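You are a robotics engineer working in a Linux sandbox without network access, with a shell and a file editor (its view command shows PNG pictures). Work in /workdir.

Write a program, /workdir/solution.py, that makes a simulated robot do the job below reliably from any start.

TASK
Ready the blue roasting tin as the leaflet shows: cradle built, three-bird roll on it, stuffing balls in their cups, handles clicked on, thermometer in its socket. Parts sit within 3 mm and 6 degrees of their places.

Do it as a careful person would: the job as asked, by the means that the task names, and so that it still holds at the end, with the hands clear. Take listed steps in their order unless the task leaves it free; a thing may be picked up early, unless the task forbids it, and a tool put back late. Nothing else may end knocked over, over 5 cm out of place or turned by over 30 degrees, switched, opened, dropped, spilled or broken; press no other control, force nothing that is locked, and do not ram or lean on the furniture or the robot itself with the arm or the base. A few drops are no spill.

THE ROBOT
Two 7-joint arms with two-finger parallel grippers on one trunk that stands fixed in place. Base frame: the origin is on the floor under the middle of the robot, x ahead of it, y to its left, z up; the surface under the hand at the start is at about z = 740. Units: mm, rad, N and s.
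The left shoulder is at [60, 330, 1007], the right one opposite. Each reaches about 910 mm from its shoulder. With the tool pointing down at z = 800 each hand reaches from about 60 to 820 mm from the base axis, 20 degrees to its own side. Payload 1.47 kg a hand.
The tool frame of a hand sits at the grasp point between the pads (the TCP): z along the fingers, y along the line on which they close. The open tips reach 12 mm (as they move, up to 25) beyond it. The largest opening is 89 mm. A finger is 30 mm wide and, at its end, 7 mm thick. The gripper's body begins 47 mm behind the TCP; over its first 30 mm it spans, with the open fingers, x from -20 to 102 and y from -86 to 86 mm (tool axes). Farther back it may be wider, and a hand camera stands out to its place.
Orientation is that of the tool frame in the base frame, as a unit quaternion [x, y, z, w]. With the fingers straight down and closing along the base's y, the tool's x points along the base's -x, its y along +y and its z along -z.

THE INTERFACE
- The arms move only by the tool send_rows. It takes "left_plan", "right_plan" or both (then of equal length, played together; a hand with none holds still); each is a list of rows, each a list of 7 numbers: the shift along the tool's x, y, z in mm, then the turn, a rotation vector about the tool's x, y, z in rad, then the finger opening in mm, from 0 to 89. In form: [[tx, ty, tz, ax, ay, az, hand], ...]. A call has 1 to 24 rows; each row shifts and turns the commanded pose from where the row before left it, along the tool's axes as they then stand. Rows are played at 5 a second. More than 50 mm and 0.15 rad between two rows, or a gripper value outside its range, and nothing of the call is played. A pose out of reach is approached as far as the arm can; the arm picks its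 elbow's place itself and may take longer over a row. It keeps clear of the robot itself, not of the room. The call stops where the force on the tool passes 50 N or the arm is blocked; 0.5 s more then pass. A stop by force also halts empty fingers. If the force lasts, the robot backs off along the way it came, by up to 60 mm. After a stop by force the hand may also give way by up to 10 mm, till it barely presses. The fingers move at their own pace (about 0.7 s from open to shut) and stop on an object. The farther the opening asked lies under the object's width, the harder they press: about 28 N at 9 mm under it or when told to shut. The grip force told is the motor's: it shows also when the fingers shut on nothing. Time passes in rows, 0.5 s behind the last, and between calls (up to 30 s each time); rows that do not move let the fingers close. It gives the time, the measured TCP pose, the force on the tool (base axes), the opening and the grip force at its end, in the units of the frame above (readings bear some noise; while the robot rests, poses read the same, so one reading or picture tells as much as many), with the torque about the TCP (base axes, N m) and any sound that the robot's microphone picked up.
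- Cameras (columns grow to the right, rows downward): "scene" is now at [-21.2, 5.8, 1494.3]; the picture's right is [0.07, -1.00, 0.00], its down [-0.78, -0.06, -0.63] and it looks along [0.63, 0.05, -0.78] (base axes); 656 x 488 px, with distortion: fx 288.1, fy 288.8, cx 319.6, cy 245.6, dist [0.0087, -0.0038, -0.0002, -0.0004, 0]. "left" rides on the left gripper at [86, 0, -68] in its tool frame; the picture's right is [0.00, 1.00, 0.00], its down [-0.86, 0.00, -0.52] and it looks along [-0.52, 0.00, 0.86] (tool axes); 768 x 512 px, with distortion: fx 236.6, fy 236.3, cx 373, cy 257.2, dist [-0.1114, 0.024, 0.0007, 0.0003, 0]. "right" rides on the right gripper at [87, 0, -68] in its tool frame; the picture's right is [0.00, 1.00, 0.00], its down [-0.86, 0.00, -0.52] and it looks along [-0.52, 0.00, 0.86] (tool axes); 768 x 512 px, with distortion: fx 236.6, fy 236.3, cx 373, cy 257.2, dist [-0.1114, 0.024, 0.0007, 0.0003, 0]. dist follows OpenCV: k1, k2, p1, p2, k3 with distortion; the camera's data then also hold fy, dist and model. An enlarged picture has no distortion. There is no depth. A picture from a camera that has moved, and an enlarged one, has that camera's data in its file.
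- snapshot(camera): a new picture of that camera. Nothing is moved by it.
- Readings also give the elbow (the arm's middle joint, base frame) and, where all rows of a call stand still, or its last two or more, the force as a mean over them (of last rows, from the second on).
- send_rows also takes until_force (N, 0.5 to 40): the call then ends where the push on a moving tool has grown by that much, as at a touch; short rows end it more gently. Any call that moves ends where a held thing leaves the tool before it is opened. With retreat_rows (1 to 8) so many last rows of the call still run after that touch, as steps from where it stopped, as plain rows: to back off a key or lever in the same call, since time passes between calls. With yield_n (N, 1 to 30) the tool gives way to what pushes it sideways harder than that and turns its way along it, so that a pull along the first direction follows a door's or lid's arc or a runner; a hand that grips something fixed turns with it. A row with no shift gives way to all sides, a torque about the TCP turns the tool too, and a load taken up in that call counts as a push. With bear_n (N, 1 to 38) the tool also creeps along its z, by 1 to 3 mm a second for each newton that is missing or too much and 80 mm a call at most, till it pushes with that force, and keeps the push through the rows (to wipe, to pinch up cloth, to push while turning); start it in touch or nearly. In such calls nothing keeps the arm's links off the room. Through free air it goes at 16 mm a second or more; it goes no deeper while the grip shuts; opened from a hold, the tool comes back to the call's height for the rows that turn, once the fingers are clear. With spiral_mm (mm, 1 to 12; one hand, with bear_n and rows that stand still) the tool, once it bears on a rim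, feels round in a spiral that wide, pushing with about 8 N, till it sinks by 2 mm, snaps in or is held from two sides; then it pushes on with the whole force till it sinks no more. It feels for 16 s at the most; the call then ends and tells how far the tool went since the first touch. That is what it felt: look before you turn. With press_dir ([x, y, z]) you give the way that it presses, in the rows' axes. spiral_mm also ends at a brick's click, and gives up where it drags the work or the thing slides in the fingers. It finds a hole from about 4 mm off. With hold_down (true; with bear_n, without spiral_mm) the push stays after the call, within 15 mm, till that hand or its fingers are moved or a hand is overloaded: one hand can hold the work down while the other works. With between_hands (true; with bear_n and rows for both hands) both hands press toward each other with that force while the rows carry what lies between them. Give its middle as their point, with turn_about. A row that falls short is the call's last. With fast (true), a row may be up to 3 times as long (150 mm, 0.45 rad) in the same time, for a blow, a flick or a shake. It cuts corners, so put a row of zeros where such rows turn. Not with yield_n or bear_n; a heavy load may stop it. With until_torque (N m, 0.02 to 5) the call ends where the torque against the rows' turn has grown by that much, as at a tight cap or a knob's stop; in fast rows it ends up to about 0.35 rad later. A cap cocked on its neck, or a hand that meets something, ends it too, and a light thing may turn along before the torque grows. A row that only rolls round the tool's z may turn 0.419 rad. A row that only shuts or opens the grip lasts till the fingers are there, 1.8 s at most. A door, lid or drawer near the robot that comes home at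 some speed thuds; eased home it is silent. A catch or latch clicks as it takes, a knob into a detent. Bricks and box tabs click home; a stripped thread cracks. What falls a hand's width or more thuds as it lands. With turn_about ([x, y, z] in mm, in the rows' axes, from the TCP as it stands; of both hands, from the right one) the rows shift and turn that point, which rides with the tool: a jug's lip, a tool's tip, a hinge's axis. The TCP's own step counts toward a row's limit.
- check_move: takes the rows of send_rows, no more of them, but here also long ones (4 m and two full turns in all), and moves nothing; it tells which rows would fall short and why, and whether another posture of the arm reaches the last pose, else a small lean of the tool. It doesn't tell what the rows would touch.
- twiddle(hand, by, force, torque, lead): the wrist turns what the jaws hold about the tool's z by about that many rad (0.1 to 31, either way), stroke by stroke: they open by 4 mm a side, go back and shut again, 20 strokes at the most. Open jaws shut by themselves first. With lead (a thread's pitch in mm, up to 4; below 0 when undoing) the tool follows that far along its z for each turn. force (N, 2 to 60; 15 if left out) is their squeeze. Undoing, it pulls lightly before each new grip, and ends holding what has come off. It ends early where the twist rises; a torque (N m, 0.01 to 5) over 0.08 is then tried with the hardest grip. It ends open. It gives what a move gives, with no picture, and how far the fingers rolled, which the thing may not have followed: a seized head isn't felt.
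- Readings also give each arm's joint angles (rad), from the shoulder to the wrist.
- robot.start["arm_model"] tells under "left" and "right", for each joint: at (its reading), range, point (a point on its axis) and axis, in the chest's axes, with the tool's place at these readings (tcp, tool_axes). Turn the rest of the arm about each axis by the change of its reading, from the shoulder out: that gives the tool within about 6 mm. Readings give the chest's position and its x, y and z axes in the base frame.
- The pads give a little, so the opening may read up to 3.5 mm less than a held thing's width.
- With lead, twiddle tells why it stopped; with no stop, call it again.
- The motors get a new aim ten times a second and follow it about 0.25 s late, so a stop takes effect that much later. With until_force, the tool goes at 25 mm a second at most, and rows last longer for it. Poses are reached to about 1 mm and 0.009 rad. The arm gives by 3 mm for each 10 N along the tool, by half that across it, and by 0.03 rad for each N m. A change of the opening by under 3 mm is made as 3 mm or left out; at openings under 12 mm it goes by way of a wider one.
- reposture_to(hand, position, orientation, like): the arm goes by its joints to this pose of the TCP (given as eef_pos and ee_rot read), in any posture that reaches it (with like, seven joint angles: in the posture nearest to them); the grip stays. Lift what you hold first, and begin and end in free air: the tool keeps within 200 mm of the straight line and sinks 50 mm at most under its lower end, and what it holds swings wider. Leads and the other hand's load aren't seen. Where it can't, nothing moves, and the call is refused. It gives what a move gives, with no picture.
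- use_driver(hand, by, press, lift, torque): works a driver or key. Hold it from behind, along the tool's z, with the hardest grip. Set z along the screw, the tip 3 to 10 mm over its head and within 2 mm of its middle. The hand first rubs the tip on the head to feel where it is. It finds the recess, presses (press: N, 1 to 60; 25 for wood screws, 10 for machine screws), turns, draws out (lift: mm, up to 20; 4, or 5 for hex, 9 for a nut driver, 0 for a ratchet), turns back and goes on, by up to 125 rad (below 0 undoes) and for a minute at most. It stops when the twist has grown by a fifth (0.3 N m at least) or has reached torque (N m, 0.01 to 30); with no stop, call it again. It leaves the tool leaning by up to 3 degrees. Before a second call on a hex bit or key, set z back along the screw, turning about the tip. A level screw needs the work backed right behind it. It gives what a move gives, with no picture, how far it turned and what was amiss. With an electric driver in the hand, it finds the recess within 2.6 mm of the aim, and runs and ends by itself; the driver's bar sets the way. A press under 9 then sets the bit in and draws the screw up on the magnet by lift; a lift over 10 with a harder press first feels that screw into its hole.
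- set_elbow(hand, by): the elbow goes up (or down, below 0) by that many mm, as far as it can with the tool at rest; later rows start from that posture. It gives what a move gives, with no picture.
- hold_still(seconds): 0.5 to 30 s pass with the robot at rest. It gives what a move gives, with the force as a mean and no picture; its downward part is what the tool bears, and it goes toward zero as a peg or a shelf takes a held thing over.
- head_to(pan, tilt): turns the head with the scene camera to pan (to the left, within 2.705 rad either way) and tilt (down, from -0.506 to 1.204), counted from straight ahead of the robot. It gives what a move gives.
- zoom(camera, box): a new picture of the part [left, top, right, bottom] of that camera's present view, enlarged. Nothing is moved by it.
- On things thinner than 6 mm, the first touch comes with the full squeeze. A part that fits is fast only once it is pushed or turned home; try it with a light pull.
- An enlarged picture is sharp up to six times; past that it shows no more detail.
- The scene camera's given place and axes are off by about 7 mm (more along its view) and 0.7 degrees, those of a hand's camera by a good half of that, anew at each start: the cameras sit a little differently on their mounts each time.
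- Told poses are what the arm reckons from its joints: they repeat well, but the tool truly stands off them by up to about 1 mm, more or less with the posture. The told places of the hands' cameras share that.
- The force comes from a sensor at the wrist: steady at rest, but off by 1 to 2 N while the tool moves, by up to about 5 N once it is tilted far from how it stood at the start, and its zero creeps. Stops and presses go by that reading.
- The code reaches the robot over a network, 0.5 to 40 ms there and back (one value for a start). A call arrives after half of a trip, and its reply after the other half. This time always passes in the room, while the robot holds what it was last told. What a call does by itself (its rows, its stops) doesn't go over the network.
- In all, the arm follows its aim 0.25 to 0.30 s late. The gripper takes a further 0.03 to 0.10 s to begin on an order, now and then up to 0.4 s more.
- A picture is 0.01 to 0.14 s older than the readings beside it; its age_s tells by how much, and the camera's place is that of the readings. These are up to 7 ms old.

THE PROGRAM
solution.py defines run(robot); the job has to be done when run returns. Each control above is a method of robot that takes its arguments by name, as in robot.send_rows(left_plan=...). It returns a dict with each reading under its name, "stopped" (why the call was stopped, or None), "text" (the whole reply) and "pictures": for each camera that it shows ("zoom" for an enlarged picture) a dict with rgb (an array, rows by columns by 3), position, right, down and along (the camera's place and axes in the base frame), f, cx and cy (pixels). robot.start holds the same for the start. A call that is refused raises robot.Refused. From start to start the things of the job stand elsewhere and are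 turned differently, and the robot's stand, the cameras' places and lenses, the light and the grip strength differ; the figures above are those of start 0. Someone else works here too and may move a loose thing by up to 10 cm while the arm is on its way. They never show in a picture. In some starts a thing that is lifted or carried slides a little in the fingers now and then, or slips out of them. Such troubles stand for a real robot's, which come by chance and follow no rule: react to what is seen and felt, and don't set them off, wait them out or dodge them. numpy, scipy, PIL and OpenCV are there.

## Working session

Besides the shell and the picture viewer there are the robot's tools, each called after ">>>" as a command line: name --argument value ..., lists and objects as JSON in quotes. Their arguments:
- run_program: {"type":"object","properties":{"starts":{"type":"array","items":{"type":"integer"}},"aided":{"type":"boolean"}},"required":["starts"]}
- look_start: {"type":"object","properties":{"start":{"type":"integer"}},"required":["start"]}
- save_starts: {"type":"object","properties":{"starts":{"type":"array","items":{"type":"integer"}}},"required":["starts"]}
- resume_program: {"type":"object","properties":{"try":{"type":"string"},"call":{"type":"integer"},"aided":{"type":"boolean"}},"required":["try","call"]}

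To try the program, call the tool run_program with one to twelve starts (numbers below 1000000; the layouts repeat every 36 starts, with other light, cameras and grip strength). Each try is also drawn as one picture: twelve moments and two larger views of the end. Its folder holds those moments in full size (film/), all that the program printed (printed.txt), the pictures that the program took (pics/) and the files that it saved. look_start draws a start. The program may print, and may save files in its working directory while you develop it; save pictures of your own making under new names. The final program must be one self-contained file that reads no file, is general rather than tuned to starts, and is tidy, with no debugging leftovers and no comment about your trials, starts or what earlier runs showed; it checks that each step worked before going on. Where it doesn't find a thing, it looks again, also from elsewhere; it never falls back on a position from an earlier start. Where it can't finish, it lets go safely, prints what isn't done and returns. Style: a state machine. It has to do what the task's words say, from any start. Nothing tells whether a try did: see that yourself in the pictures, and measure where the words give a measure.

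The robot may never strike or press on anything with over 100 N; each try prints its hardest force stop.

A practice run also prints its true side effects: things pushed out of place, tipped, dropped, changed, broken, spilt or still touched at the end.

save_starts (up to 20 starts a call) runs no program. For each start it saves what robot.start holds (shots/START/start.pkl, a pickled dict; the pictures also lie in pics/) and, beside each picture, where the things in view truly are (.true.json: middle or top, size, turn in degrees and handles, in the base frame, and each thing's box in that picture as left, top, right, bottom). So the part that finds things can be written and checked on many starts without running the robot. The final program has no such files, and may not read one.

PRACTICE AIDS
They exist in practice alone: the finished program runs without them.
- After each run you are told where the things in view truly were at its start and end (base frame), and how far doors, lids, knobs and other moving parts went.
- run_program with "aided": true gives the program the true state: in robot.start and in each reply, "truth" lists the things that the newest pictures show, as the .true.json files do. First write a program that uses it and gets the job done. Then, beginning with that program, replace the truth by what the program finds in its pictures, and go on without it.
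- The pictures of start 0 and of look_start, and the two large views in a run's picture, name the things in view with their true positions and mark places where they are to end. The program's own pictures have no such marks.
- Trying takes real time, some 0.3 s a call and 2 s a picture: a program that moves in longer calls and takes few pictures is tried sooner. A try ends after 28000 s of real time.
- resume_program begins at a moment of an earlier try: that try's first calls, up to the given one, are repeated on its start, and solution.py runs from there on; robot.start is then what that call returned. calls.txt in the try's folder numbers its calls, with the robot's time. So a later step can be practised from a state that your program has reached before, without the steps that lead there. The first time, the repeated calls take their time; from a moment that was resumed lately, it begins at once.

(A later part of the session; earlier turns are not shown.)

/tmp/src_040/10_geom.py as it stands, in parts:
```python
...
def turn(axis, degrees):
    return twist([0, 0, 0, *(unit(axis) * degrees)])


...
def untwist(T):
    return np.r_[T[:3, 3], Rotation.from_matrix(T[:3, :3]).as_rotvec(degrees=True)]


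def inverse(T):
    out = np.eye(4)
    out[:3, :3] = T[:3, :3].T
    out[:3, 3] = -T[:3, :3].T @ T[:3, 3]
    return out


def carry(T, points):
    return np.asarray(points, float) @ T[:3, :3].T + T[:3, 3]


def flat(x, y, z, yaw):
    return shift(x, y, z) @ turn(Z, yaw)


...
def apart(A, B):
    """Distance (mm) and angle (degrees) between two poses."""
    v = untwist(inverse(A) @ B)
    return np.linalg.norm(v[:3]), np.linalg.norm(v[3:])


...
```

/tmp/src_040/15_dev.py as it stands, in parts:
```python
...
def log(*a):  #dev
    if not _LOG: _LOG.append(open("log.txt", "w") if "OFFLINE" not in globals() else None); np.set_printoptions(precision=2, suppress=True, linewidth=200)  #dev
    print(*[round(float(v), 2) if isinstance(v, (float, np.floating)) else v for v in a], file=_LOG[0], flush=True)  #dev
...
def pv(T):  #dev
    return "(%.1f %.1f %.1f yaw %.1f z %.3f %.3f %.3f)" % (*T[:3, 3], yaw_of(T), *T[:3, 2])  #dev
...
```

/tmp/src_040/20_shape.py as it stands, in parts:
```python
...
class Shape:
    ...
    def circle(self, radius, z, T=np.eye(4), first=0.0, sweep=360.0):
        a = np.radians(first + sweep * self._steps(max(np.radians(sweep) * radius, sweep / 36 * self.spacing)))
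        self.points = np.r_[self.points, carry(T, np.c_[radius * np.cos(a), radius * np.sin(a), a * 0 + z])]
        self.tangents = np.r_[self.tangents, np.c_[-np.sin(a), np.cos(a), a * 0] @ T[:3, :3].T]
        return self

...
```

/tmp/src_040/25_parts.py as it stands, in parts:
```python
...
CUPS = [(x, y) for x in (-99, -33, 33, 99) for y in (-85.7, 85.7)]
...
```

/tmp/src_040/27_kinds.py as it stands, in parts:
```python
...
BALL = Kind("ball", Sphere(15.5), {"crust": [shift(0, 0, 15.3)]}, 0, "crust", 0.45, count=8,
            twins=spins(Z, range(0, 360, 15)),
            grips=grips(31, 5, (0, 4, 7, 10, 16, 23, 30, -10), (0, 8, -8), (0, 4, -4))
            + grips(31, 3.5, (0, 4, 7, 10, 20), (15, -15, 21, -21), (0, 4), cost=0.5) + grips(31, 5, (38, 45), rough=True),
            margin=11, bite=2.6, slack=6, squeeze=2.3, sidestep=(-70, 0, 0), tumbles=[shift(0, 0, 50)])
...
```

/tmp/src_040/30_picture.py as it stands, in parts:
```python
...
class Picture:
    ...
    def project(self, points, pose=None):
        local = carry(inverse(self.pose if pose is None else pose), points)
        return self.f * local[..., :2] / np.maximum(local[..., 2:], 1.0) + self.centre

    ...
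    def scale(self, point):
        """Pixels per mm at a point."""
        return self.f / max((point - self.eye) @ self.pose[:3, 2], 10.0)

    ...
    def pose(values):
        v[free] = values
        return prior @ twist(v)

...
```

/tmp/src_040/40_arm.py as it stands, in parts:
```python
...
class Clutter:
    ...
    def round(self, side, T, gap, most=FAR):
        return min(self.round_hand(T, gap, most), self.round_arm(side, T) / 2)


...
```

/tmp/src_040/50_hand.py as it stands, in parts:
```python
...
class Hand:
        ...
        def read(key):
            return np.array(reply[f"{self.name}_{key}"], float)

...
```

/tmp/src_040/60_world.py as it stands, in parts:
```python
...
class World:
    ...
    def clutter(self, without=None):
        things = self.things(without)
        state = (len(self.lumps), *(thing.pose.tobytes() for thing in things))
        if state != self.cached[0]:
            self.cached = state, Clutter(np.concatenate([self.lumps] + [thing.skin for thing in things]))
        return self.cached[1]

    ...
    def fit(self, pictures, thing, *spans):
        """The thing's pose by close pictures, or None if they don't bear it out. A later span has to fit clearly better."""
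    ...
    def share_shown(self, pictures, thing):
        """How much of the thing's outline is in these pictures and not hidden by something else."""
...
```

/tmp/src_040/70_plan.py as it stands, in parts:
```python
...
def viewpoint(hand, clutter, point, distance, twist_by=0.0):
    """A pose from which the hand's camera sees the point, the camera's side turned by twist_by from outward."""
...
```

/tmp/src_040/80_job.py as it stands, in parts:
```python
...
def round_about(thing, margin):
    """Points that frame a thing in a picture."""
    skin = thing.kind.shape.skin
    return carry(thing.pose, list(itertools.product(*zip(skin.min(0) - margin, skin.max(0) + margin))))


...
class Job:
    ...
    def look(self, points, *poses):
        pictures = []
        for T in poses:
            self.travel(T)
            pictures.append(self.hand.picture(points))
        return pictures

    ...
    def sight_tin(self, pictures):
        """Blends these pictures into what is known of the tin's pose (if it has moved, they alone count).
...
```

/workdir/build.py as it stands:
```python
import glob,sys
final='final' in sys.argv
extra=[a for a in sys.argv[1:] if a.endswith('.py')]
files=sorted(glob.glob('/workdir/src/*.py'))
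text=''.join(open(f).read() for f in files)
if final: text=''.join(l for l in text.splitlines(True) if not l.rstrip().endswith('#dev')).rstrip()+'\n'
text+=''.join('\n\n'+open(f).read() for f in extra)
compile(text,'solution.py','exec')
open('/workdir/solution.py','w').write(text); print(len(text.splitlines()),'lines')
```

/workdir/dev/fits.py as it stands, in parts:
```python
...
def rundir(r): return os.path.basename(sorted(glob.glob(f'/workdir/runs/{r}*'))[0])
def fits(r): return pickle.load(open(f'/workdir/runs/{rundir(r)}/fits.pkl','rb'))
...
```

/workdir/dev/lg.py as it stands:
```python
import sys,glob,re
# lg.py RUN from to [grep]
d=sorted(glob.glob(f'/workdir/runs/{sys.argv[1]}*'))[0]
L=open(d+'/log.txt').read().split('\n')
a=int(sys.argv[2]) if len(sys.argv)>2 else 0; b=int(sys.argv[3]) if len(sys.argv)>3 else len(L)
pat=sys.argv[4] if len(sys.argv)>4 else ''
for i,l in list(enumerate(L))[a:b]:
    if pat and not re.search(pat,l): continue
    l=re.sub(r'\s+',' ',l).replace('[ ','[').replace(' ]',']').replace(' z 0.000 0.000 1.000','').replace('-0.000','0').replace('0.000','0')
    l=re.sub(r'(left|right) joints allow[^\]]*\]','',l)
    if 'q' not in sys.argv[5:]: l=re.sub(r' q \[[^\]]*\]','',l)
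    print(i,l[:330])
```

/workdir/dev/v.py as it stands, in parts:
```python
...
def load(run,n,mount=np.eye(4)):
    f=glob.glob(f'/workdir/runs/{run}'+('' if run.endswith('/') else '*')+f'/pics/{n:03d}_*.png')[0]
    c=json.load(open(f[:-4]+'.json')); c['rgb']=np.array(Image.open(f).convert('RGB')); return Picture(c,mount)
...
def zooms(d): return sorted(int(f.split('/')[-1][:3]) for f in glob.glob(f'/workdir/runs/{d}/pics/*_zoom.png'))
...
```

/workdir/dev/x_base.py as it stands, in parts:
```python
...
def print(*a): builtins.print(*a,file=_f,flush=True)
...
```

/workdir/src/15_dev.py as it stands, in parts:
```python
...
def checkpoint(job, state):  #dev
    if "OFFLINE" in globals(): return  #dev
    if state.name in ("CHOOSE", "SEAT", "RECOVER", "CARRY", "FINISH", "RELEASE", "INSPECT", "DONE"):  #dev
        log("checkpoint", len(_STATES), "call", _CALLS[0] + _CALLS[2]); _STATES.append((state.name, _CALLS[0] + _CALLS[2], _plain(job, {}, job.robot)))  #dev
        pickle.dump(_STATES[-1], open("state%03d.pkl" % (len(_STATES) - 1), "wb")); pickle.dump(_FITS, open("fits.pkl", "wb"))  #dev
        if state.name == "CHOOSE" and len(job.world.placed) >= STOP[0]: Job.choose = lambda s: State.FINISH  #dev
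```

```bash
cd /workdir; cat > dev/balls.py <<'EOF'
import sys,glob,re
import numpy as np
from collections import defaultdict
for d in sorted(glob.glob(f'/workdir/runs/{sys.argv[1]}*')):
    L=open(d+'/log.txt').read().split('\n')
    st=''; H=defaultdict(list); last=None; tin=None
    for i,l in enumerate(L):
        if l.startswith('== '): st=l[3:]
        m=re.match(r'  fit tin \(([-\d.]+) ([-\d.]+) [-\d.]+ yaw ([-\d.]+)',l)
        if m: tin=np.array([float(m[1]),float(m[2])]); yaw=np.radians(float(m[3]))
        m=re.match(r'  fit ball \(([-\d.]+) ([-\d.]+)',l)
        if m: last=np.array([float(m[1]),float(m[2])])
        if l.startswith('placed ball ['):
            v=[float(x) for x in l[13:-1].split()]
            q=last-tin; q=np.array([[np.cos(yaw),np.sin(yaw)],[-np.sin(yaw),np.cos(yaw)]])@q
            key=(int(round(q[0]/33)*33),int(np.sign(q[1])))
            H[key].append(f"{st[0]}({v[0]:+.1f},{v[1]:+.1f})")
    print(d.split('/')[-1],tin,round(np.degrees(yaw)))
    for k in sorted(H): print('  ',k,' '.join(H[k]))
EOF
python3 dev/balls.py 040
```

```text
040_start0 [664.9  60.2] -90
   (-99, -1) C(+0.7,-1.3) I(-0.0,-1.8) I(-0.1,-1.7)
   (-99, 1) C(+0.3,+0.2)
   (-33, -1) C(+1.2,-1.1) I(+0.8,-2.2) I(+1.1,-1.9)
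   (-33, 1) C(-0.1,-0.3) I(+0.1,+0.2) I(+0.2,-0.0)
   (33, -1) C(-0.8,-0.7) I(-1.2,-1.9) I(-1.1,-1.6)
   (33, 1) C(+0.9,+1.2) I(+1.0,+0.6) I(+0.9,+0.5)
   (99, -1) C(-0.0,-1.2) I(+0.2,-2.5) I(+0.1,-2.2)
   (99, 1) C(+0.6,-1.1) I(+0.1,-1.1) I(-0.1,-1.1)
040_start1 [433.9 189.5] -12
   (-99, -1) C(+0.2,-0.9)
   (-99, 1) C(-1.3,+0.7) I(-0.9,+0.3)
   (-33, -1) C(-2.6,+1.4) C(-0.8,+1.9) I(-0.8,+1.1)
   (-33, 1) C(-1.2,+1.2) I(-1.2,-0.3) I(-1.9,+1.2)
   (33, -1) C(-1.6,+0.8) I(-1.7,-0.1) I(-1.4,-0.2)
   (33, 1) C(-0.4,+0.7) I(-0.9,+0.1) I(-1.5,+0.4)
   (99, -1) C(+0.2,+0.7) I(-0.0,-0.5)
   (99, 1) C(+0.2,-1.3) I(-0.0,+0.7)
040_start11 [664.9 110.9] -90
   (-99, -1) C(-0.1,-0.3) I(-0.5,-1.1) I(-0.5,-1.3)
   (-99, 1) C(+0.2,-0.3)
   (-33, -1) C(+0.1,+0.2) I(+0.3,-0.5) I(+0.3,-0.7)
   (-33, 1) C(+1.0,-1.4) I(+1.4,-0.7) I(+1.3,-0.9)
   (33, -1) C(-0.1,-0.7) I(-0.3,-1.1) I(-0.2,-1.2)
   (33, 1) C(-1.5,+0.7) I(-1.0,+0.5) I(-1.0,+0.4)
   (99, -1) C(-0.1,-1.4) I(-0.3,-2.7) I(+0.5,-3.2) C(-0.7,+1.5)
   (99, 1) C(-0.1,-0.9) I(-0.5,-0.6) I(-0.4,-0.6)
040_start12 [564.5  61.1] -90
   (-99, -1) C(-0.2,-2.0)
   (-99, 1) C(+0.9,+1.4) I(+0.2,-0.1) I(+0.3,+0.0)
   (-33, -1) C(+0.2,-1.8) I(+0.2,-3.2) C(+1.1,-1.5) I(+1.2,-3.3) C(+0.8,+0.7)
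   (-33, 1) C(-0.2,+0.5) I(-0.1,-1.0) I(-0.0,-0.7)
   (33, -1) C(-0.4,-0.6) I(-1.6,-1.3) I(-1.1,-1.8)
   (33, 1) C(-0.5,-0.2) I(-0.7,-0.2) I(-0.7,-0.1)
   (99, -1) C(+0.5,-0.8)
   (99, 1) C(+0.5,-0.2) I(+0.0,+0.1) I(+0.1,+0.2)
040_start16 [581.8 213.8] -2
   (-99, -1) C(+0.5,-0.4) I(+0.9,-1.3) I(+1.1,-1.6)
   (-99, 1) C(+0.1,+0.1)
   (-33, -1) C(-0.2,-1.5) I(-0.2,-1.9) I(-0.1,-1.9)
   (-33, 1) C(+1.1,+1.4)
   (33, -1) C(+1.0,+0.9) I(+0.8,-0.5) I(+1.2,-0.3)
   (33, 1) C(-0.3,-0.2) I(-1.5,+0.5) I(-1.7,+0.4)
   (99, -1) C(-0.3,+1.3) I(-0.3,-1.1) I(-0.3,-0.9)
   (99, 1) C(+0.5,+0.6) I(-0.6,+1.2)
040_start17 [521.1 151.6] 172
   (-99, -1) C(+1.2,+1.0) I(+1.6,+1.2)
   (-99, 1) C(+0.8,+0.3) I(+1.0,+1.1) I(+1.0,+0.1)
   (-33, -1) C(-0.1,-1.7) I(+0.5,-1.1) I(-0.1,-1.6)
   (-33, 1) C(-0.3,-0.7) I(-0.7,-0.3) I(-0.8,-0.5)
   (33, -1) C(+0.6,-0.3) I(+1.2,-0.2)
   (33, 1) C(+0.9,+0.1) I(+1.0,+0.1) I(+1.1,-0.3)
   (99, -1) C(+0.0,-0.2) I(+0.0,+0.2)
   (99, 1) C(-0.2,+1.4) I(-0.1,+1.8)
040_start2 [565.3  60.3] -90
   (-99, -1) C(-0.9,-0.8)
   (-99, 1) C(-1.2,+1.5) I(-0.9,+0.6) I(-0.8,+0.6)
   (-33, -1) C(-0.3,-0.9) I(-0.5,-1.9) I(-0.5,-1.9)
   (-33, 1) C(-0.7,-0.8) I(-0.7,-0.4) I(-0.7,-0.4)
   (33, -1) C(+0.3,-1.2) I(+0.4,-2.4) I(+1.2,-2.9) C(+0.1,+0.8)
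   (33, 1) C(-0.0,-0.1) I(-0.2,+0.5) I(-0.1,+0.4)
   (99, -1) C(-0.1,-0.4)
   (99, 1) C(+0.0,-0.3) I(+0.3,+0.5) I(+0.5,+0.5)
040_start5 [542.9  64.1] 90
   (-99, -1) C(+0.1,-0.1) I(+0.0,+0.8) I(+0.4,+0.6)
   (-99, 1) C(+0.1,+1.6)
   (-33, -1) C(+0.9,-0.6) I(+0.3,-0.2) I(+0.8,-0.2)
   (-33, 1) C(-0.3,+0.7) I(-0.8,+3.2) C(+0.9,+0.6) I(+0.8,+1.3)
   (33, -1) C(+1.1,-0.1) I(+0.5,+0.0) I(+1.1,-0.0)
   (33, 1) C(-0.8,+0.7) I(-1.2,+2.7) I(-0.7,+1.4)
   (99, -1) C(+0.7,-0.1) I(+0.2,-0.6) I(+0.5,-0.8)
   (99, 1) C(-0.1,+0.6)
040_start7 [546.4 175. ] -2
   (-99, -1) C(+0.8,+0.3) I(+1.5,+0.4) I(+1.0,+0.2)
   (-99, 1) C(+0.3,+0.3) I(+0.6,+0.9) I(+0.3,+0.9)
   (-33, -1) C(+1.3,+1.6) I(+1.1,-0.6) I(+0.7,-0.8)
   (-33, 1) C(-0.6,-0.3) I(-0.3,-0.2) I(-0.6,-0.2)
   (33, -1) C(+1.5,+0.7) I(+1.3,-0.7) I(+1.1,-1.0)
   (33, 1) C(+0.4,-0.1) I(-0.3,+0.2) I(-0.4,+0.2)
   (99, -1) C(-0.9,+2.0) C(-1.3,-1.2) I(-0.6,-0.7)
   (99, 1) C(+0.5,+2.0) I(-0.5,+1.2)
040_start9 [488.1  61.2] 99
   (-99, -1) C(-0.2,-0.1) I(+0.5,-0.4) I(-0.3,-0.6)
   (-99, 1) C(+0.2,+0.7)
   (-33, -1) C(-0.5,-1.1) I(+0.5,-0.1) I(-0.2,-0.3)
   (-33, 1) C(+0.6,+0.7) I(+1.2,+0.5) I(+0.4,+0.4)
   (33, -1) C(-1.2,-0.3) I(-0.9,+0.1) I(-1.6,-0.0)
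   (33, 1) C(+0.5,+0.8) I(+1.4,+1.7) I(+1.1,+1.8)
   (99, -1) C(+1.0,+1.1) I(+1.4,+0.2) I(+1.2,+0.1)
   (99, 1) C(+0.6,-1.1) I(+0.3,-1.9)
```

```bash
cd /workdir; grep -n "def locate_ball" -A48 src/30_picture.py; grep -n "CUPS" src/25_parts.py; grep -n "class Sphere" -A25 src/20_shape.py
```

```text
6:CUPS = [(x, y) for x in (-99, -33, 33, 99) for y in (-85.7, 85.7)]
19:    for x, y in CUPS:
103:class Sphere(Shape):
104-    def __init__(self, radius):
105-        super().__init__()
106-        self.radius = radius
107-        for z in (0.3, 0.65, 0.95):
108-            self.cylinder(radius * np.sqrt(1.05 - z * z), -z * radius, z * radius, rims=())
109-        self.skin = unit(self.skin) * radius
110-
111-    def edges(self, eye):
112-        sine = self.radius / np.linalg.norm(eye)
113-        rim = Shape(2.0).circle(self.radius * np.sqrt(1 - sine ** 2), self.radius * sine,
114-                                axes_pose((0, 0, 0), np.cross(eye, (0.1, 1, 0)), eye))
115-        return rim.points, rim.tangents
116-
117-
118-def hidden(points, eye, solids, margin=-0.2):
119-    """Which points lie behind (or in) one of the solids, grown by margin."""
120-    out = np.zeros(len(points), bool)
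121-    for planes in solids:
122-        room = planes[:, 3] + margin - points @ planes[:, :3].T
123-        rate = (eye - points) @ planes[:, :3].T
124-        t = room / np.where(np.abs(rate) < 1e-9, 1e-9, rate)
125-        out |= np.where(rate < -1e-9, t, 0).max(1).clip(0) < np.where(rate >= -1e-9, t, 1).min(1).clip(None, 1)
126-    return out
127-
128-
```

```bash
cd /workdir; ls shots/12 shots/12/pics; python3 -c "
import json
d=json.load(open('shots/12/pics/000_scene.true.json'))
print(type(d), len(d))
for t in (d if isinstance(d,list) else d.items()): print(str(t)[:200])
" | head -30; grep -n "def locate_ball" -A48 src/*.py | cut -d- -f3- ; cat dev/mkresume.py
```

```text
shots/12:
pics
start.pkl

shots/12/pics:
000_left.json
000_left.png
000_left.true.json
000_right.json
000_right.png
000_right.true.json
000_scene.json
000_scene.png
000_scene.true.json
<class 'dict'> 2
('time_s', 0.0)
('things', [{'name': 'blue roasting tin', 'centre': [565.0, 60.0, 758.0], 'size': [300.0, 220.0, 36.0], 'yaw': -90.0, 'tilt': 0, 'foot_top_z': [740.0, 776.0], 'box': [274, 201, 365, 261]}, {'name': 'c
src/35_find.py:160:def locate_ball(pictures, T, span):
    """Like locate, for the lumpy balls: where the rays to their middles meet."""
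    weights, sums, proofs = np.diag((0.4 / np.maximum(span[:3], 0.05)) ** 2), np.zeros(3), []
    for picture in pictures:
        ray, _, proof = ball_in(picture, T[:3, 3])
        across = (np.eye(3) - np.outer(ray, ray)) * (proof > BALL.proof)
        weights, sums = weights + across, sums + across @ (picture.eye - T[:3, 3])
        proofs.append(proof)
    return shift(*np.linalg.solve(weights, sums)) @ T, max(proofs)


def calibrate(*targets):
    """The mount of the camera that saw the targets, and how far each of them stands off its expected pose.

    A target is a shape, how far off it may be (mm, degrees) and its views: a picture, the expected and the seen pose."""
    slack = np.array([(6, 6, 12, 0.7, 0.7, 0.7)] + [target[1] for target in targets], float)
    views = [(k, shape, *view) for k, (shape, _, some) in enumerate(targets, 1) for view in some]
    v = np.zeros(slack.size)

    def poses(values):
        return [twist(row) for row in values.reshape(-1, 6) * slack]

    def residuals(values):
        offs = poses(values)
        return np.concatenate([misfit(p, match, expected @ offs[k], p.told @ offs[0])
                               for (k, _, p, expected, _), match in zip(views, found)] + [2 * values])

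    for reach in (1.2, 1.0, 0.7, 0.6):
        found = [p.matches(shape, seen, max(1.5, reach * p.scale(seen[:3, 3]))) for _, shape, p, _, seen in views]
        v = least_squares(residuals, v, method="lm", max_nfev=1500, ftol=1e-5).x
        views = [(k, shape, p, expected, expected @ poses(v)[k]) for k, shape, p, expected, _ in views]
        for view in views:
            view[2].pose = view[2].told @ poses(v)[0]
    return poses(v)


def finger_views(pictures):
    """Views of the open fingers for calibrate, from the pictures of one hand's camera."""
    bare = [copy.copy(picture) for picture in pictures]
    for picture in bare:
        picture.screens = []
    offs = [inverse(p.tool) @ locate([p], FINGERS, p.tool, [9, 9, 12, 0, 0, 1], 0.5)[0] for p in bare]
    off = max(offs, key=lambda off: sum(support([p], FINGERS, p.tool @ off) for p in bare))
    return [(picture, picture.tool, picture.tool @ off) for picture in bare]


import sys,glob,pickle,base64,zlib,subprocess
# mkresume.py RUN STATE [extra.py ...] : builds solution.py that resumes from that checkpoint
d=sorted(glob.glob(f'/workdir/runs/{sys.argv[1]}*'))[0]
raw=open(f'{d}/state{int(sys.argv[2]):03d}.pkl','rb').read()
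name,call,_=pickle.loads(raw)
open('/workdir/dev/x_resume.py','w').write(f'''
import base64, zlib
def revived(robot):
    name, call, plain = pickle.loads(zlib.decompress(base64.b64decode({base64.b64encode(zlib.compress(raw))!r})))
    job = _revive(plain, {{}}, robot)
    _CALLS[2] = call
    for h in job.hands: h.note(robot.start) if h.name + "_eef_pos" in robot.start else None
    _CALLS[0] = 0
    fresh = Job.__new__(Job)
    for k, v in getattr(Job, "_defaults", {{}}).items():
        if not hasattr(job, k): setattr(job, k, v)
    return job, State[name]
def run(robot):
    job, state = revived(robot)
    if "experiment" in globals(): return experiment(job, state)
    job.run(state)
''')
subprocess.run(['python3','/workdir/build.py','/workdir/dev/x_resume.py',*sys.argv[3:]])
print('try',d.split('/')[-1],'call',call,'state',name)
```

```bash
cd /workdir; sed -n 128,160p src/35_find.py; sed -n 1,40p src/25_parts.py; python3 -c "
import json
d=json.load(open('shots/12/pics/000_scene.true.json'))
for t in d['things']: print(str(t)[:200])
" | grep -i ball | head -3; python3 dev/lg.py 040_start12 0 99999 '^(== INSPECT|checkpoint)' | grep -A1 INSPECT
```

```text
    """Whether two things would take up the same room."""
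    if np.linalg.norm(a.pose[:3, 3] - b.pose[:3, 3]) > 300:
        return False
    return (cKDTree(b.skin).query(a.skin[::3], distance_upper_bound=6)[0] < 6).mean() > 0.08


def ball_in(picture, centre):
    """The ray to the middle of the ball near centre, its outline (mm, about the middle) and how sure that is."""
    warmth = cv2.GaussianBlur(picture.tone[..., 0] - picture.tone[..., 2], (0, 0), 0.35 * picture.scale(centre))
    angles = np.radians(np.arange(0, 360, 6))
    spokes, distance = np.c_[np.cos(angles), np.sin(angles)], np.linalg.norm(centre - picture.eye)
    for reach in (12, 6, 3, 3):
        disc = axes_pose(centre, picture.pose[:3, 0], centre - picture.eye)
        radii = np.arange(15.6 - reach - 1, 15.6 + reach + 1, 0.1)
        points = centre + (spokes @ disc[:3, :2].T)[:, None] * radii[:, None]
        pixels = picture.project(points)
        profile = cv2.remap(warmth, pixels.astype(np.float32), None, cv2.INTER_LINEAR, borderMode=cv2.BORDER_REPLICATE)
        drop = profile[:, :-20] - profile[:, 20:]
        rows, best = np.arange(len(angles)), drop.argmax(1)
        shown = picture.shows(pixels[rows, best + 20]) & ~hidden(points[:, len(radii) // 2], picture.eye,
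                                                                 picture.screens, 1.0)
        good = shown & (drop[rows, best] > 0.08)
        if good.sum() < 15:
            return disc[:3, 2], spokes * 15.6, 0.0
        rim = spokes[good] * radii[best[good] + 10, None]
        fit = least_squares(lambda v: np.r_[np.linalg.norm(rim - v[:2], axis=1) - v[2], (v[2] - 15.6) * (reach > 3) * 9],
                            [0, 0, 15.6], loss="cauchy", f_scale=1.5)
        centre = picture.eye + distance * unit(carry(disc, (*fit.x[:2], 0)) - picture.eye)
    close = np.abs(fit.fun[:-1]) < 2.2
    return unit(centre - picture.eye), (rim - fit.x[:2])[close], close.sum() / shown.sum() * (abs(fit.x[2] - 15.6) < 2)


def locate_ball(pictures, T, span):
# ---------------------------------------------------------------- the kit, measured in mm

TABLE = 740.0
ALONG_X = axes_pose((0, 0, 0), Y, X)
HALF_TURNS = [np.eye(4), turn(Z, 180)]
CUPS = [(x, y) for x in (-99, -33, 33, 99) for y in (-85.7, 85.7)]
NOTCHES = [(0, 25.4), (21, 35.9), (-21, 35.9), (41.8, 42.0), (-41.8, 42.0)]
SLOT_X, SOCKET_X, TIN_FLOOR = 95.0, 129.3, 4.0


def tin_shape():
    """Origin on the table under the middle, x toward the thermometer's socket."""
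    s = Shape(3.0)
    for radius, (k, (x, y)) in itertools.product((15, 12), enumerate([(135, 95), (95, 135)] * 2)):
        corner = turn(Z, 90 * k) @ shift(x, y)
        s.circle(radius, 28.85, corner, 0, 90).line([(radius, 0, 28.85), (radius, -2 * y, 28.85)], corner)
    for k in (1, -1):
        s.box((-147, k * 107, 0), (147, k * 110, 28.6)).box((k * 147, -107, 0), (k * 150, 107, 28.6))
    for x, y in CUPS:
        s.circle(17.55, 9, shift(x, y)).circle(14.6, 9, shift(x, y))
    s.skin = np.r_[s.skin, s.points]
    for x, k in itertools.product((SLOT_X, -SLOT_X), (1, -1)):
        at = shift(x) @ np.diag([1.0, k, 1.0, 1.0])
        s.line([(-3.35, 58.25, 22.8), (3.35, 58.25, 22.8)], at)
        for j in (1, -1):
            s.box((x + j * 3.35, k * 29.85, 3), (x + j * 7.75, k * 62.5, 19.8))
            s.box((x + j * 5.4, k * 29.85, 3), (x + j * 7.75, k * 62.5, 22.8))
            s.line([(j * 5.4, 58.25, 22.8), (j * 5.4, 29.85, 22.8), (j * 7.75, 29.85, 22.8), (j * 7.75, 62.5, 22.8),
                    (0, 62.5, 22.8)], at)
            s.line([(j * 3.35, 58.25, 19.8), (j * 3.35, 29.85, 19.8)], at)
    s.cylinder(9.6, 3, 34.2, shift(SOCKET_X), rims=())
    return s.circle(8.5, 36, shift(SOCKET_X)).circle(4.3, 34.2, shift(SOCKET_X))


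def frame_shape():
    """Origin in the middle of the lower edge, x across the plate."""
    s = Shape(2.0)
    half = [(57.8, 0), (57.8, 75.2), (47.85, 75.2), (46.05, 38.7), (37.5, 38.7), (37.5, 44.1), (34.75, 48.3),
            (28.15, 48.3), (25.4, 44.1), (25.4, 32.6), (16.6, 32.6), (16.6, 38.05), (13.85, 42.25), (7.2, 42.25),
            (4.45, 38.05), (4.45, 22.1)]
{'name': 'stuffing ball', 'centre': [736.0, -144.0, 755.0], 'size': [32.0, 30.0, 31.0], 'yaw': 82.0, 'tilt': 139, 'foot_top_z': [734.0, 777.0], 'box': [375, 196, 382, 204]}
{'name': 'stuffing ball', 'centre': [732.0, -214.0, 755.0], 'size': [32.0, 30.0, 31.0], 'yaw': 58.0, 'tilt': 0, 'foot_top_z': [740.0, 771.0]}
{'name': 'stuffing ball', 'centre': [482.0, -314.0, 759.0], 'size': [32.0, 30.0, 31.0], 'yaw': 108.0, 'tilt': 0, 'foot_top_z': [744.0, 775.0], 'box': [428, 255, 438, 265]}
751 == INSPECT
752 checkpoint 32 call 271
--
1406 == INSPECT
1407 checkpoint 70 call 510
--
2151 == INSPECT
2152 checkpoint 102 call 795
```

```bash
cd /workdir; cat > dev/x_balls.py <<'EOF'
def experiment(job, state):
    world, hand = job.world, job.hand
    def report(tag, pictures, places):
        for place in places:
            if place.kind is BALL and place.part:
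                share = world.share_shown(pictures, place.part)
                T = world.fit(pictures, place.part, [6, 6, 1, 0, 0, 0])
                print(tag, [p.number for p in pictures], place.pose[:2, 3], "share %.2f" % share, None if T is None else untwist(inverse(place.part.pose) @ T)[:3].round(1))
    def truth():
        r = job.robot.snapshot(camera=hand.name); _CALLS[1] += 1
        tin = [t for t in r["truth"] if "tin" in t["name"]]
        if not tin: return
        T = flat(*tin[0]["centre"][:2], 740, tin[0]["yaw"])
        if apart(T, world.tin.pose)[1] > 90: T = T @ turn(Z, 180)
        print("tin", tin[0]["centre"], tin[0]["yaw"], pv(world.tin.pose))
        for t in r["truth"]:
            if "ball" in t["name"]:
                q = carry(inverse(T), t["centre"]); c = min(CUPS, key=lambda c: np.linalg.norm(q[:2] - c))
                print("  TRUE", c, (q[:2] - c).round(1), t["centre"], t["tilt"])
    poses = [viewpoint(hand, world.clutter(), carry(world.tin.pose, (x, 0, 20)), 250) for x in (-50, 50)]
    pictures = job.look(round_about(world.tin, 10), *(T for T in poses if T is not None))
    job.sight_tin(pictures)
    report("I", pictures, world.places)
    truth()
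    for y in (-85.7, 85.7):
        poses = [viewpoint(hand, world.clutter(), carry(world.tin.pose, (x, y, 20)), 220) for x in (-66, 66)]
        pictures = job.look(round_about(world.tin, 10), *(T for T in poses if T is not None))
        job.sight_tin(pictures)
        report("J", pictures, [p for p in world.places if p.pose[1, 3] == y])
    truth()
    pickle.dump(_FITS, open("fits.pkl", "wb"))
EOF
python3 dev/mkresume.py 040_start12 70 dev/x_balls.py
```

```text
2505 lines
try 040_start12 call 510 state INSPECT
```

>>> resume_program --try "040_start12" --call 510 --aided true

```text
start 12: the program ran to its end; ended at 860 s after 14 calls; force stops 0; side effects: none; picture: runs/041_start12/film.png
truly, at the start (base frame, mm): blue roasting tin middle [565.0, 60.0, 758.0], turned -90.0 degrees; cradle frame middle [499.0, 305.0, 791.0], turned -76.0 degrees; cradle frame middle [510.0, 259.0, 791.0], turned -76.0 degrees; cradle rod middle [608.0, 389.0, 759.0], turned -98.0 degrees; cradle rod middle [640.0, 385.0, 759.0], turned -98.0 degrees; cradle rod middle [672.0, 380.0, 759.0], turned -98.0 degrees; cradle rod middle [703.0, 376.0, 759.0], turned -98.0 degrees; cradle rod middle [735.0, 371.0, 759.0], turned -98.0 degrees; three-bird roll middle [629.0, -240.0, 772.0], turned -90.0 degrees; stuffing ball middle [736.0, -144.0, 755.0], turned 82.0 degrees; stuffing ball middle [732.0, -214.0, 755.0], turned 58.0 degrees; stuffing ball middle [482.0, -314.0, 759.0], turned 108.0 degrees; stuffing ball middle [338.0, -50.0, 755.0], turned 91.0 degrees; stuffing ball middle [380.0, -370.0, 755.0], turned 115.0 degrees; stuffing ball middle [343.0, -142.0, 755.0], turned 49.0 degrees; stuffing ball middle [470.0, -219.0, 760.0],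 turned -32.0 degrees
truly, at the end (base frame, mm): blue roasting tin middle [565.0, 60.0, 758.0], turned -90.0 degrees; cradle frame middle [565.0, 155.0, 787.0], turned -90.0 degrees; cradle frame middle [566.0, -35.0, 787.0], turned -90.0 degrees; cradle rod middle [523.0, 61.0, 786.0], turned 90.0 degrees; cradle rod middle [607.0, 61.0, 786.0], turned 90.0 degrees; cradle rod middle [566.0, 61.0, 770.0], turned 90.0 degrees; cradle rod middle [587.0, 61.0, 780.0], turned 90.0 degrees; cradle rod middle [543.0, 61.0, 780.0], turned 90.0 degrees; three-bird roll middle [565.0, 61.0, 803.0], turned -90.0 degrees; stuffing ball middle [648.0, 93.0, 760.0], turned 98.0 degrees; stuffing ball middle [651.0, 28.0, 759.0], turned 43.0 degrees; stuffing ball middle [651.0, -39.0, 759.0], turned 108.0 degrees; stuffing ball middle [650.0, 159.0, 759.0], turned 150.0 degrees; stuffing ball middle [478.0, 94.0, 759.0], turned 114.0 degrees; stuffing ball middle [480.0, -39.0, 759.0], turned 20.0 degrees; stuffing ball middle [478.0, 159.0, 759.0], turned -33.0 degrees
I [0, 1] [-99.  -85.7] share 0.58 [-1.5 -4.5 -1.6]
I [0, 1] [-99.   85.7] share 1.00 [ 0.2  0.  -0.3]
I [0, 1] [-33.  -85.7] share 0.79 [ 0.4 -3.3  0.1]
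I [0, 1] [-33.   85.7] share 1.00 [-0.1 -0.8 -0.1]
I [0, 1] [ 33.  -85.7] share 0.82 [-1.4 -1.4  0. ]
I [0, 1] [33.  85.7] share 1.00 [-0.6 -0.2 -0.3]
I [0, 1] [ 99.  -85.7] share 0.53 [-0.7 -2.3  0. ]
I [0, 1] [99.  85.7] share 1.00 [-0.2  0.2  1.1]
tin [565.0, 60.0, 758.0] -90.0 (564.3 61.1 740.0 yaw -89.9 z 0.000 0.000 1.000)
  TRUE (-33, 85.7) [ 0.  -2.7] [648.0, 93.0, 760.0] 141
  TRUE (33, 85.7) [-1.   0.3] [651.0, 28.0, 759.0] 0
  TRUE (99, 85.7) [0.  0.3] [651.0, -39.0, 759.0] 0
  TRUE (-99, 85.7) [ 0.  -0.7] [650.0, 159.0, 759.0] 0
  TRUE (-33, -85.7) [-1.  -1.3] [478.0, 94.0, 759.0] 0
  TRUE (99, -85.7) [0.  0.7] [480.0, -39.0, 759.0] 0
  TRUE (-99, -85.7) [ 0.  -1.3] [478.0, 159.0, 759.0] 0
J [3, 4] [-99.  -85.7] share 1.00 [-0.5 -2.2  0.4]
J [3, 4] [-33.  -85.7] share 1.00 [ 0.2 -2.3  0.2]
J [3, 4] [ 33.  -85.7] share 0.69 [-0.4 -1.8 -0.6]
J [3, 4] [ 99.  -85.7] share 0.86 [ 0.4 -1.4 -0.2]
J [5, 6] [-99.   85.7] share 1.00 [0.4 0.  0.1]
J [5, 6] [-33.   85.7] share 1.00 [-0.4 -0.5 -0. ]
J [5, 6] [33.  85.7] share 1.00 [-0.8  0.1 -0.2]
J [5, 6] [99.  85.7] share 1.00 [-0.1  0.2  0.7]
tin [565.0, 60.0, 758.0] -90.0 (564.3 61.0 740.0 yaw -89.9 z 0.000 0.000 1.000)
  TRUE (-33, 85.7) [ 0.  -2.7] [648.0, 93.0, 760.0] 141
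  TRUE (33, 85.7) [-1.   0.3] [651.0, 28.0, 759.0] 0
  TRUE (99, 85.7) [0.  0.3] [651.0, -39.0, 759.0] 0
  TRUE (-99, 85.7) [ 0.  -0.7] [650.0, 159.0, 759.0] 0
  TRUE (-33, -85.7) [-1.  -1.3] [478.0, 94.0, 759.0] 0
  TRUE (99, -85.7) [0.  0.7] [480.0, -39.0, 759.0] 0
  TRUE (-99, -85.7) [ 0.  -1.3] [478.0, 159.0, 759.0] 0
```

```bash
cd /workdir; cat dev/fits.py; ls runs/041_start12/pics | head -30
```

```text
import sys; sys.path.insert(0,'/workdir/dev')
import v; v.log=lambda *a:None
from v import *
import os,re
KINDS={k.name:k for k in (TIN,FRAME,ROD,ROLL,BALL,HANDLE,THERMOMETER,STAND,TRAY,ROLL.squashed)}
def rundir(r): return os.path.basename(sorted(glob.glob(f'/workdir/runs/{r}*'))[0])
def fits(r): return pickle.load(open(f'/workdir/runs/{rundir(r)}/fits.pkl','rb'))
def pic(r,n,pose=None):
    d=rundir(r); z=zooms(d); own=len(re.findall(r'^ +zoom \d+ ',open(f'/workdir/runs/{d}/log.txt').read(),re.M)); p=load(d+'/',z[len(z)-own+n])
    if pose is not None: p.pose=pose
    return p
if __name__=='__main__':
    # fits.py RUN W COLS zoomnumbers...
    r=sys.argv[1]; F=fits(r); ims=[]
    for a in sys.argv[4:]:
        n=int(a.rstrip('x')); items=[]; p=pic(r,n)
        for name,nums,poses,T,proof in F:
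            if n in nums: p.pose=poses[nums.index(n)]; items.append((KINDS[name].shape,T))
        im=draw(p,[] if a.endswith('x') else items[-3:],max(1,int(sys.argv[2])/768),0.75); cv2.putText(im,a,(5,25),0,0.8,(255,255,255),2); ims.append(cv2.resize(im,(int(sys.argv[2]),int(sys.argv[2])*2//3),interpolation=cv2.INTER_AREA))
    if os.path.exists('/workdir/m1.png'): os.remove('/workdir/m1.png')
    sheet(ims,int(sys.argv[3]))
561_zoom.json
561_zoom.png
563_zoom.json
563_zoom.png
565_zoom.json
565_zoom.png
566_right.json
566_right.png
568_zoom.json
568_zoom.png
570_zoom.json
570_zoom.png
572_zoom.json
572_zoom.png
574_zoom.json
574_zoom.png
575_right.json
575_right.png
```

```bash
cd /workdir; cat > dev/ballpics.py <<'EOF'
import sys; sys.path.insert(0,'/workdir/dev')
from fits import *
r=sys.argv[1]; F=fits(r); d=rundir(r); z=zooms(d)
order={0:0,1:1,3:2,4:3,5:4,6:5}
ims=[]
for name,nums,poses,T,proof in F:
    if name!='ball': continue
    for n,P in zip(nums,poses):
        p=load(d+'/',z[order[n]]); p.pose=P
        c=p.project(T[:3,3][None])[0]; s=p.scale(T[:3,3])*26
        M=np.array([[80/s,0,80-c[0]*80/s],[0,80/s,80-c[1]*80/s]])
        im=cv2.warpAffine(np.array(Image.open(sorted(glob.glob(f'/workdir/runs/{d}/pics/*zoom.png'))[order[n]]).convert('RGB')),M,(160,160),flags=cv2.INTER_CUBIC)
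        cv2.circle(im,(80,80),int(round(15.6*80/26)),(0,255,0),1,cv2.LINE_AA)
        cv2.putText(im,f"{n}: {T[0,3]:.0f},{T[1,3]:.0f}",(2,12),0,0.4,(255,255,255),1)
        ims.append(im)
while len(ims)%8: ims.append(ims[0]*0)
Image.fromarray(np.vstack([np.hstack(ims[i:i+8]) for i in range(0,len(ims),8)])).save('/workdir/m1.png')
EOF
sed -i '2a from PIL import Image' dev/ballpics.py; python3 dev/ballpics.py 041_start12
```

```text
(no output)
```

View /workdir/m1.png

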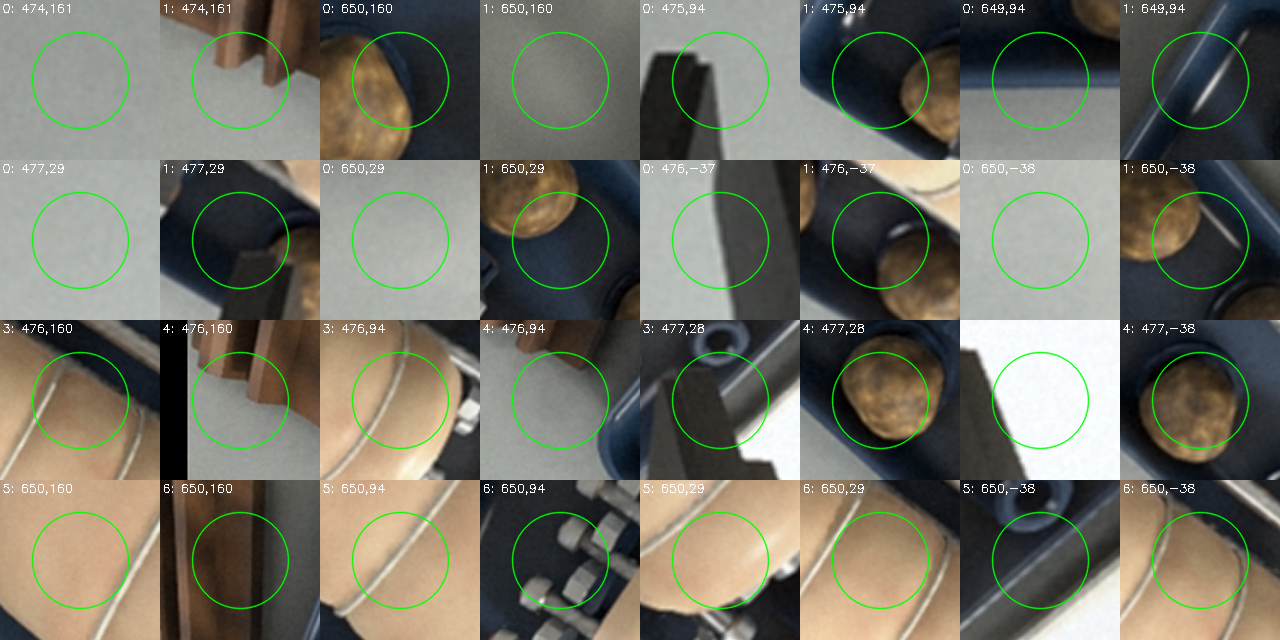

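```bash
cd /workdir; sed -i 's/order={0:0,1:1,3:2,4:3,5:4,6:5}/order={0:1,1:2,3:3,4:4,5:5,6:6}/' dev/ballpics.py; python3 dev/ballpics.py 041_start12
```

```text
(no output)
```

View /workdir/m1.png

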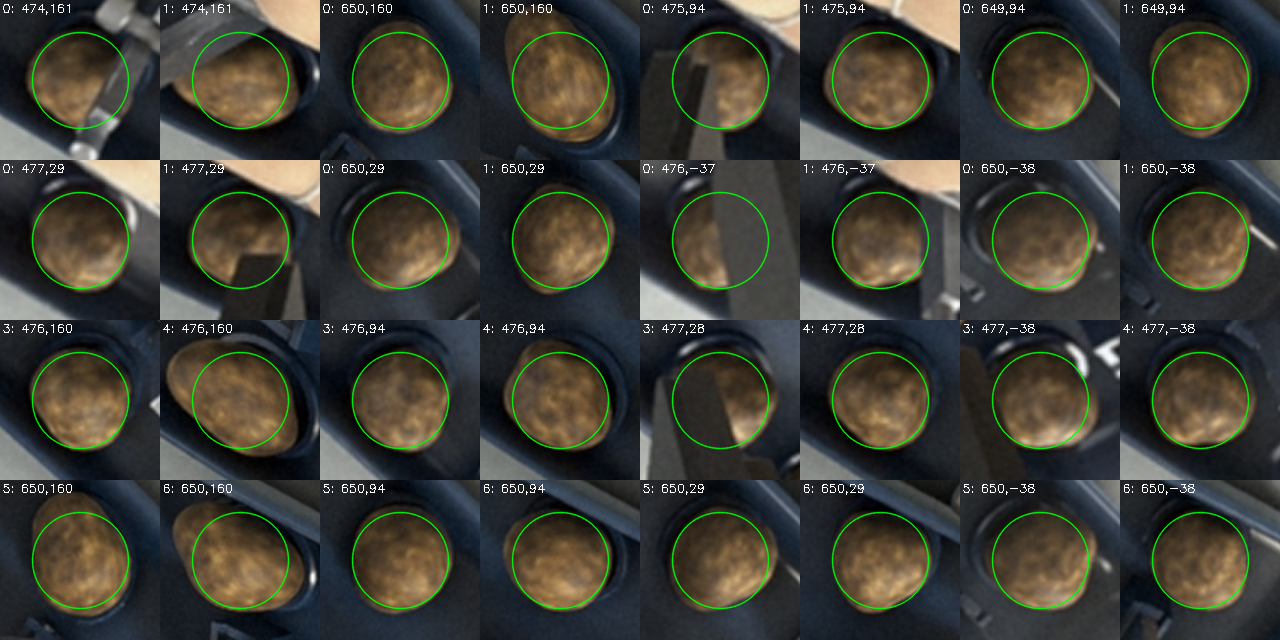

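```bash
cd /workdir; python3 dev/lg.py 040_start12 780 1410 '^(move|  fit ball|placed ball|seat|held)' | cut -c1-150 | awk '/move/{print;n=0;next} /fit ball/{n++; if(n==3)print; next} {print}'
```

```text
782 move right roll (629.1 -238.3 786.0 yaw 89.9 z 0 0 -1.000) -> (564.7 60.7 817.1 yaw 89.8 z 0 0 -1.000) True
809 held [-0.54 -0.44 1.22 -0.08 -0.16 -0.21]
848 seat height -2.19 error [-0.02 0.59]
868 move right ball (730.5 -212.9 774.9 yaw 15.0 z 0 0 -1.000) -> (650.3 28.2 778.9 yaw 0.1 z 0 0 -1.000) True
878  fit ball (731.6 -213.4 756.8 yaw 0.0) moved [1.09 -0.41 1.5 0. 0. 0.] proof 1.0
879  fit ball (731.7 -213.3 757.0 yaw 0.0) moved [1.14 -0.4 1.7 0. 0. 0.] proof 1.0
884  fit ball (731.4 -213.5 756.8 yaw 0.0) moved [-0.24 -0.16 0. 0. 0. 0.] proof 1.0
891 held [0.13 -0.38 0.32 -0.26 0.2 -0.07]
918 seat height 0.7 error [0.08 0.6]
933  fit ball (649.8 28.5 759.0 yaw -89.8) moved [-0.45 -0.2 -0.32 0. 0. 0.] proof 1.0
934 placed ball [-0.45 -0.2 -0.32 0. 0. 0.]
937 move right ball (481.0 -313.8 778.9 yaw 0.0 z 0 0 -1.000) -> (650.2 -37.9 778.9 yaw 0.2 z 0 0 -1.000) True
945  fit ball (482.1 -314.0 761.6 yaw 0.0) moved [1.09 -0.19 2.28 0. 0. 0.] proof 1.0
946  fit ball (482.2 -314.0 761.9 yaw 0.0) moved [1.17 -0.19 2.59 0. 0. 0.] proof 1.0
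951  fit ball (481.7 -314.3 761.6 yaw 0.0) moved [-0.39 -0.24 0. 0. 0. 0.] proof 1.0
960 held [0.15 -0.3 0.94 -0.23 0.11 0.]
989 seat height 1.88 error [0.07 0.22]
1004  fit ball (649.4 -38.5 759.7 yaw -89.8) moved [0.54 -0.2 0.43 0. 0. 0.] proof 1.0
1005 placed ball [0.54 -0.2 0.43 0. 0. 0.]
1008 move right ball (733.4 -142.6 774.8 yaw -15.0 z 0.118 -0.032 -0.993) -> (646.7 94.1 778.8 yaw 0.2 z 0.122 0 -0.993) True
1016  fit ball (736.9 -143.6 755.5 yaw 0.0) moved [1.21 -0.37 0.21 0. 0. 0.] proof 1.0
1017  fit ball (736.9 -143.6 755.5 yaw 0.0) moved [1.21 -0.37 0.24 0. 0. 0.] proof 1.0
1022  fit ball (737.0 -143.6 755.5 yaw 0.0) moved [0.06 0.02 -0. 0. 0. 0.] proof 1.0
1029 held [-0.62 0.07 -0.24 -0.3 0.33 0.02]
1056 seat height 0.21 error [-0.34 0.25]
1069  fit ball (649.5 94.1 759.3 yaw -89.7) moved [-0.17 0.52 -0.01 0. 0. 0.] proof 0.98
1070 placed ball [-0.17 0.52 -0.01 0. 0. 0.]
1073 move left ball (336.6 -49.5 774.9 yaw -60.0 z 0 0 -1.000) -> (648.7 160.0 778.9 yaw 0.3 z 0 0 -1.000) True
1087  fit ball (337.0 -50.0 756.2 yaw 0.0) moved [0.42 -0.49 0.89 0. 0. 0.] proof 1.0
1088  fit ball (337.0 -50.0 756.3 yaw 0.0) moved [0.44 -0.53 1.02 0. 0. 0.] proof 1.0
1093  fit ball (337.0 -50.0 756.2 yaw 0.0) moved [0.03 -0.04 -0. 0. 0. 0.] proof 1.0
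1100 held [-0.05 -0.13 0.11 -0.1 0.06 -0.]
1121 seat height 0.69 error [0.41 -0.05]
1136  fit ball (650.8 158.5 759.7 yaw -90.3) moved [0.94 1.42 0.42 0. 0. 0.] proof 1.0
1137 placed ball [0.94 1.42 0.42 0. 0. 0.]
1140 move right ball (553.2 -320.6 778.9 yaw 90.0 z 0 0 -1.000) -> (477.4 28.2 778.9 yaw -0.3 z 0 0 -1.000) True
1154  fit ball (555.2 -321.7 760.7 yaw 0.0) moved [1.96 -1.14 1.4 0. 0. 0.] proof 1.0
1155  fit ball (555.2 -321.7 760.9 yaw 0.0) moved [1.96 -1.08 1.6 0. 0. 0.] proof 1.0
1160  fit ball (554.8 -321.9 760.7 yaw 0.0) moved [-0.4 -0.12 0. 0. 0. 0.] proof 1.0
1173 held [-0.47 0.26 0.52 0.08 -0.24 0.16]
1202 seat height 1.4 error [0.32 -0.23]
1217  fit ball (477.5 28.5 759.8 yaw -89.9) moved [-0.44 -0.57 0.47 0. 0. 0.] proof 1.0
1218 placed ball [-0.44 -0.57 0.47 0. 0. 0.]
1221 move right ball (341.2 -140.2 774.9 yaw 30.0 z 0 0 -1.000) -> (478.2 -37.9 778.9 yaw 0.1 z 0 0 -1.000) True
1229  fit ball (342.4 -141.5 757.4 yaw 0.0) moved [1.23 -1.36 2.1 0. 0. 0.] proof 1.0
1230  fit ball (342.5 -141.5 757.7 yaw 0.0) moved [1.29 -1.32 2.38 0. 0. 0.] proof 1.0
1235  fit ball (342.5 -141.6 757.4 yaw 0.0) moved [0.08 -0.11 -0. 0. 0. 0.] proof 1.0
1242 held [-0.04 0.15 0.32 -0.11 -0.03 0.13]
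1261 seat height 1.9 error [-0.02 -0.31]
1276  fit ball (478.1 -38.3 760.1 yaw -89.9) moved [0.47 -0.76 0.78 0. 0. 0.] proof 1.0
1277 placed ball [0.47 -0.76 0.78 0. 0. 0.]
1280 move right ball (379.4 -370.5 774.9 yaw 0.0 z 0 0 -1.000) -> (478.5 94.2 778.9 yaw 0.1 z 0 0 -1.000) True
1288  fit ball (380.7 -370.9 758.0 yaw 0.0) moved [1.28 -0.43 2.67 0. 0. 0.] proof 1.0
1289  fit ball (381.0 -370.9 758.4 yaw 0.0) moved [1.6 -0.43 3.13 0. 0. 0.] proof 1.0
1294  fit ball (380.5 -370.9 758.0 yaw 0.0) moved [-0.23 0.03 0. 0. 0. 0.] proof 1.0
1301 held [0.48 -0.37 -0.64 -0. 0.11 -0.11]
1328 seat height 2.37 error [-0.63 0.43]
1343  fit ball (476.7 93.9 760.0 yaw -89.8) moved [0.25 -1.81 0.74 0. 0. 0.] proof 1.0
1344 placed ball [0.25 -1.81 0.74 0. 0. 0.]
1347 move right ball (469.7 -216.9 778.9 yaw 0.0 z 0 0 -1.000) -> (478.3 160.1 778.9 yaw 0.2 z 0 0 -1.000) True
1355  fit ball (469.9 -217.8 761.3 yaw 0.0) moved [0.2 -0.91 2. 0. 0. 0.] proof 1.0
1356  fit ball (470.0 -217.8 761.6 yaw 0.0) moved [0.27 -0.91 2.26 0. 0. 0.] proof 1.0
1361  fit ball (469.5 -217.7 761.3 yaw 0.0) moved [-0.46 0.09 0. 0. 0. 0.] proof 1.0
1368 held [0.09 -1.09 0.13 -0. 0.11 -0.11]
1387 seat height 1.2 error [-0.74 0.08]
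1402  fit ball (476.3 160.3 759.8 yaw -89.9) moved [-0.24 -2.04 0.47 0. 0. 0.] proof 1.0
1403 placed ball [-0.24 -2.04 0.47 0. 0. 0.]
```

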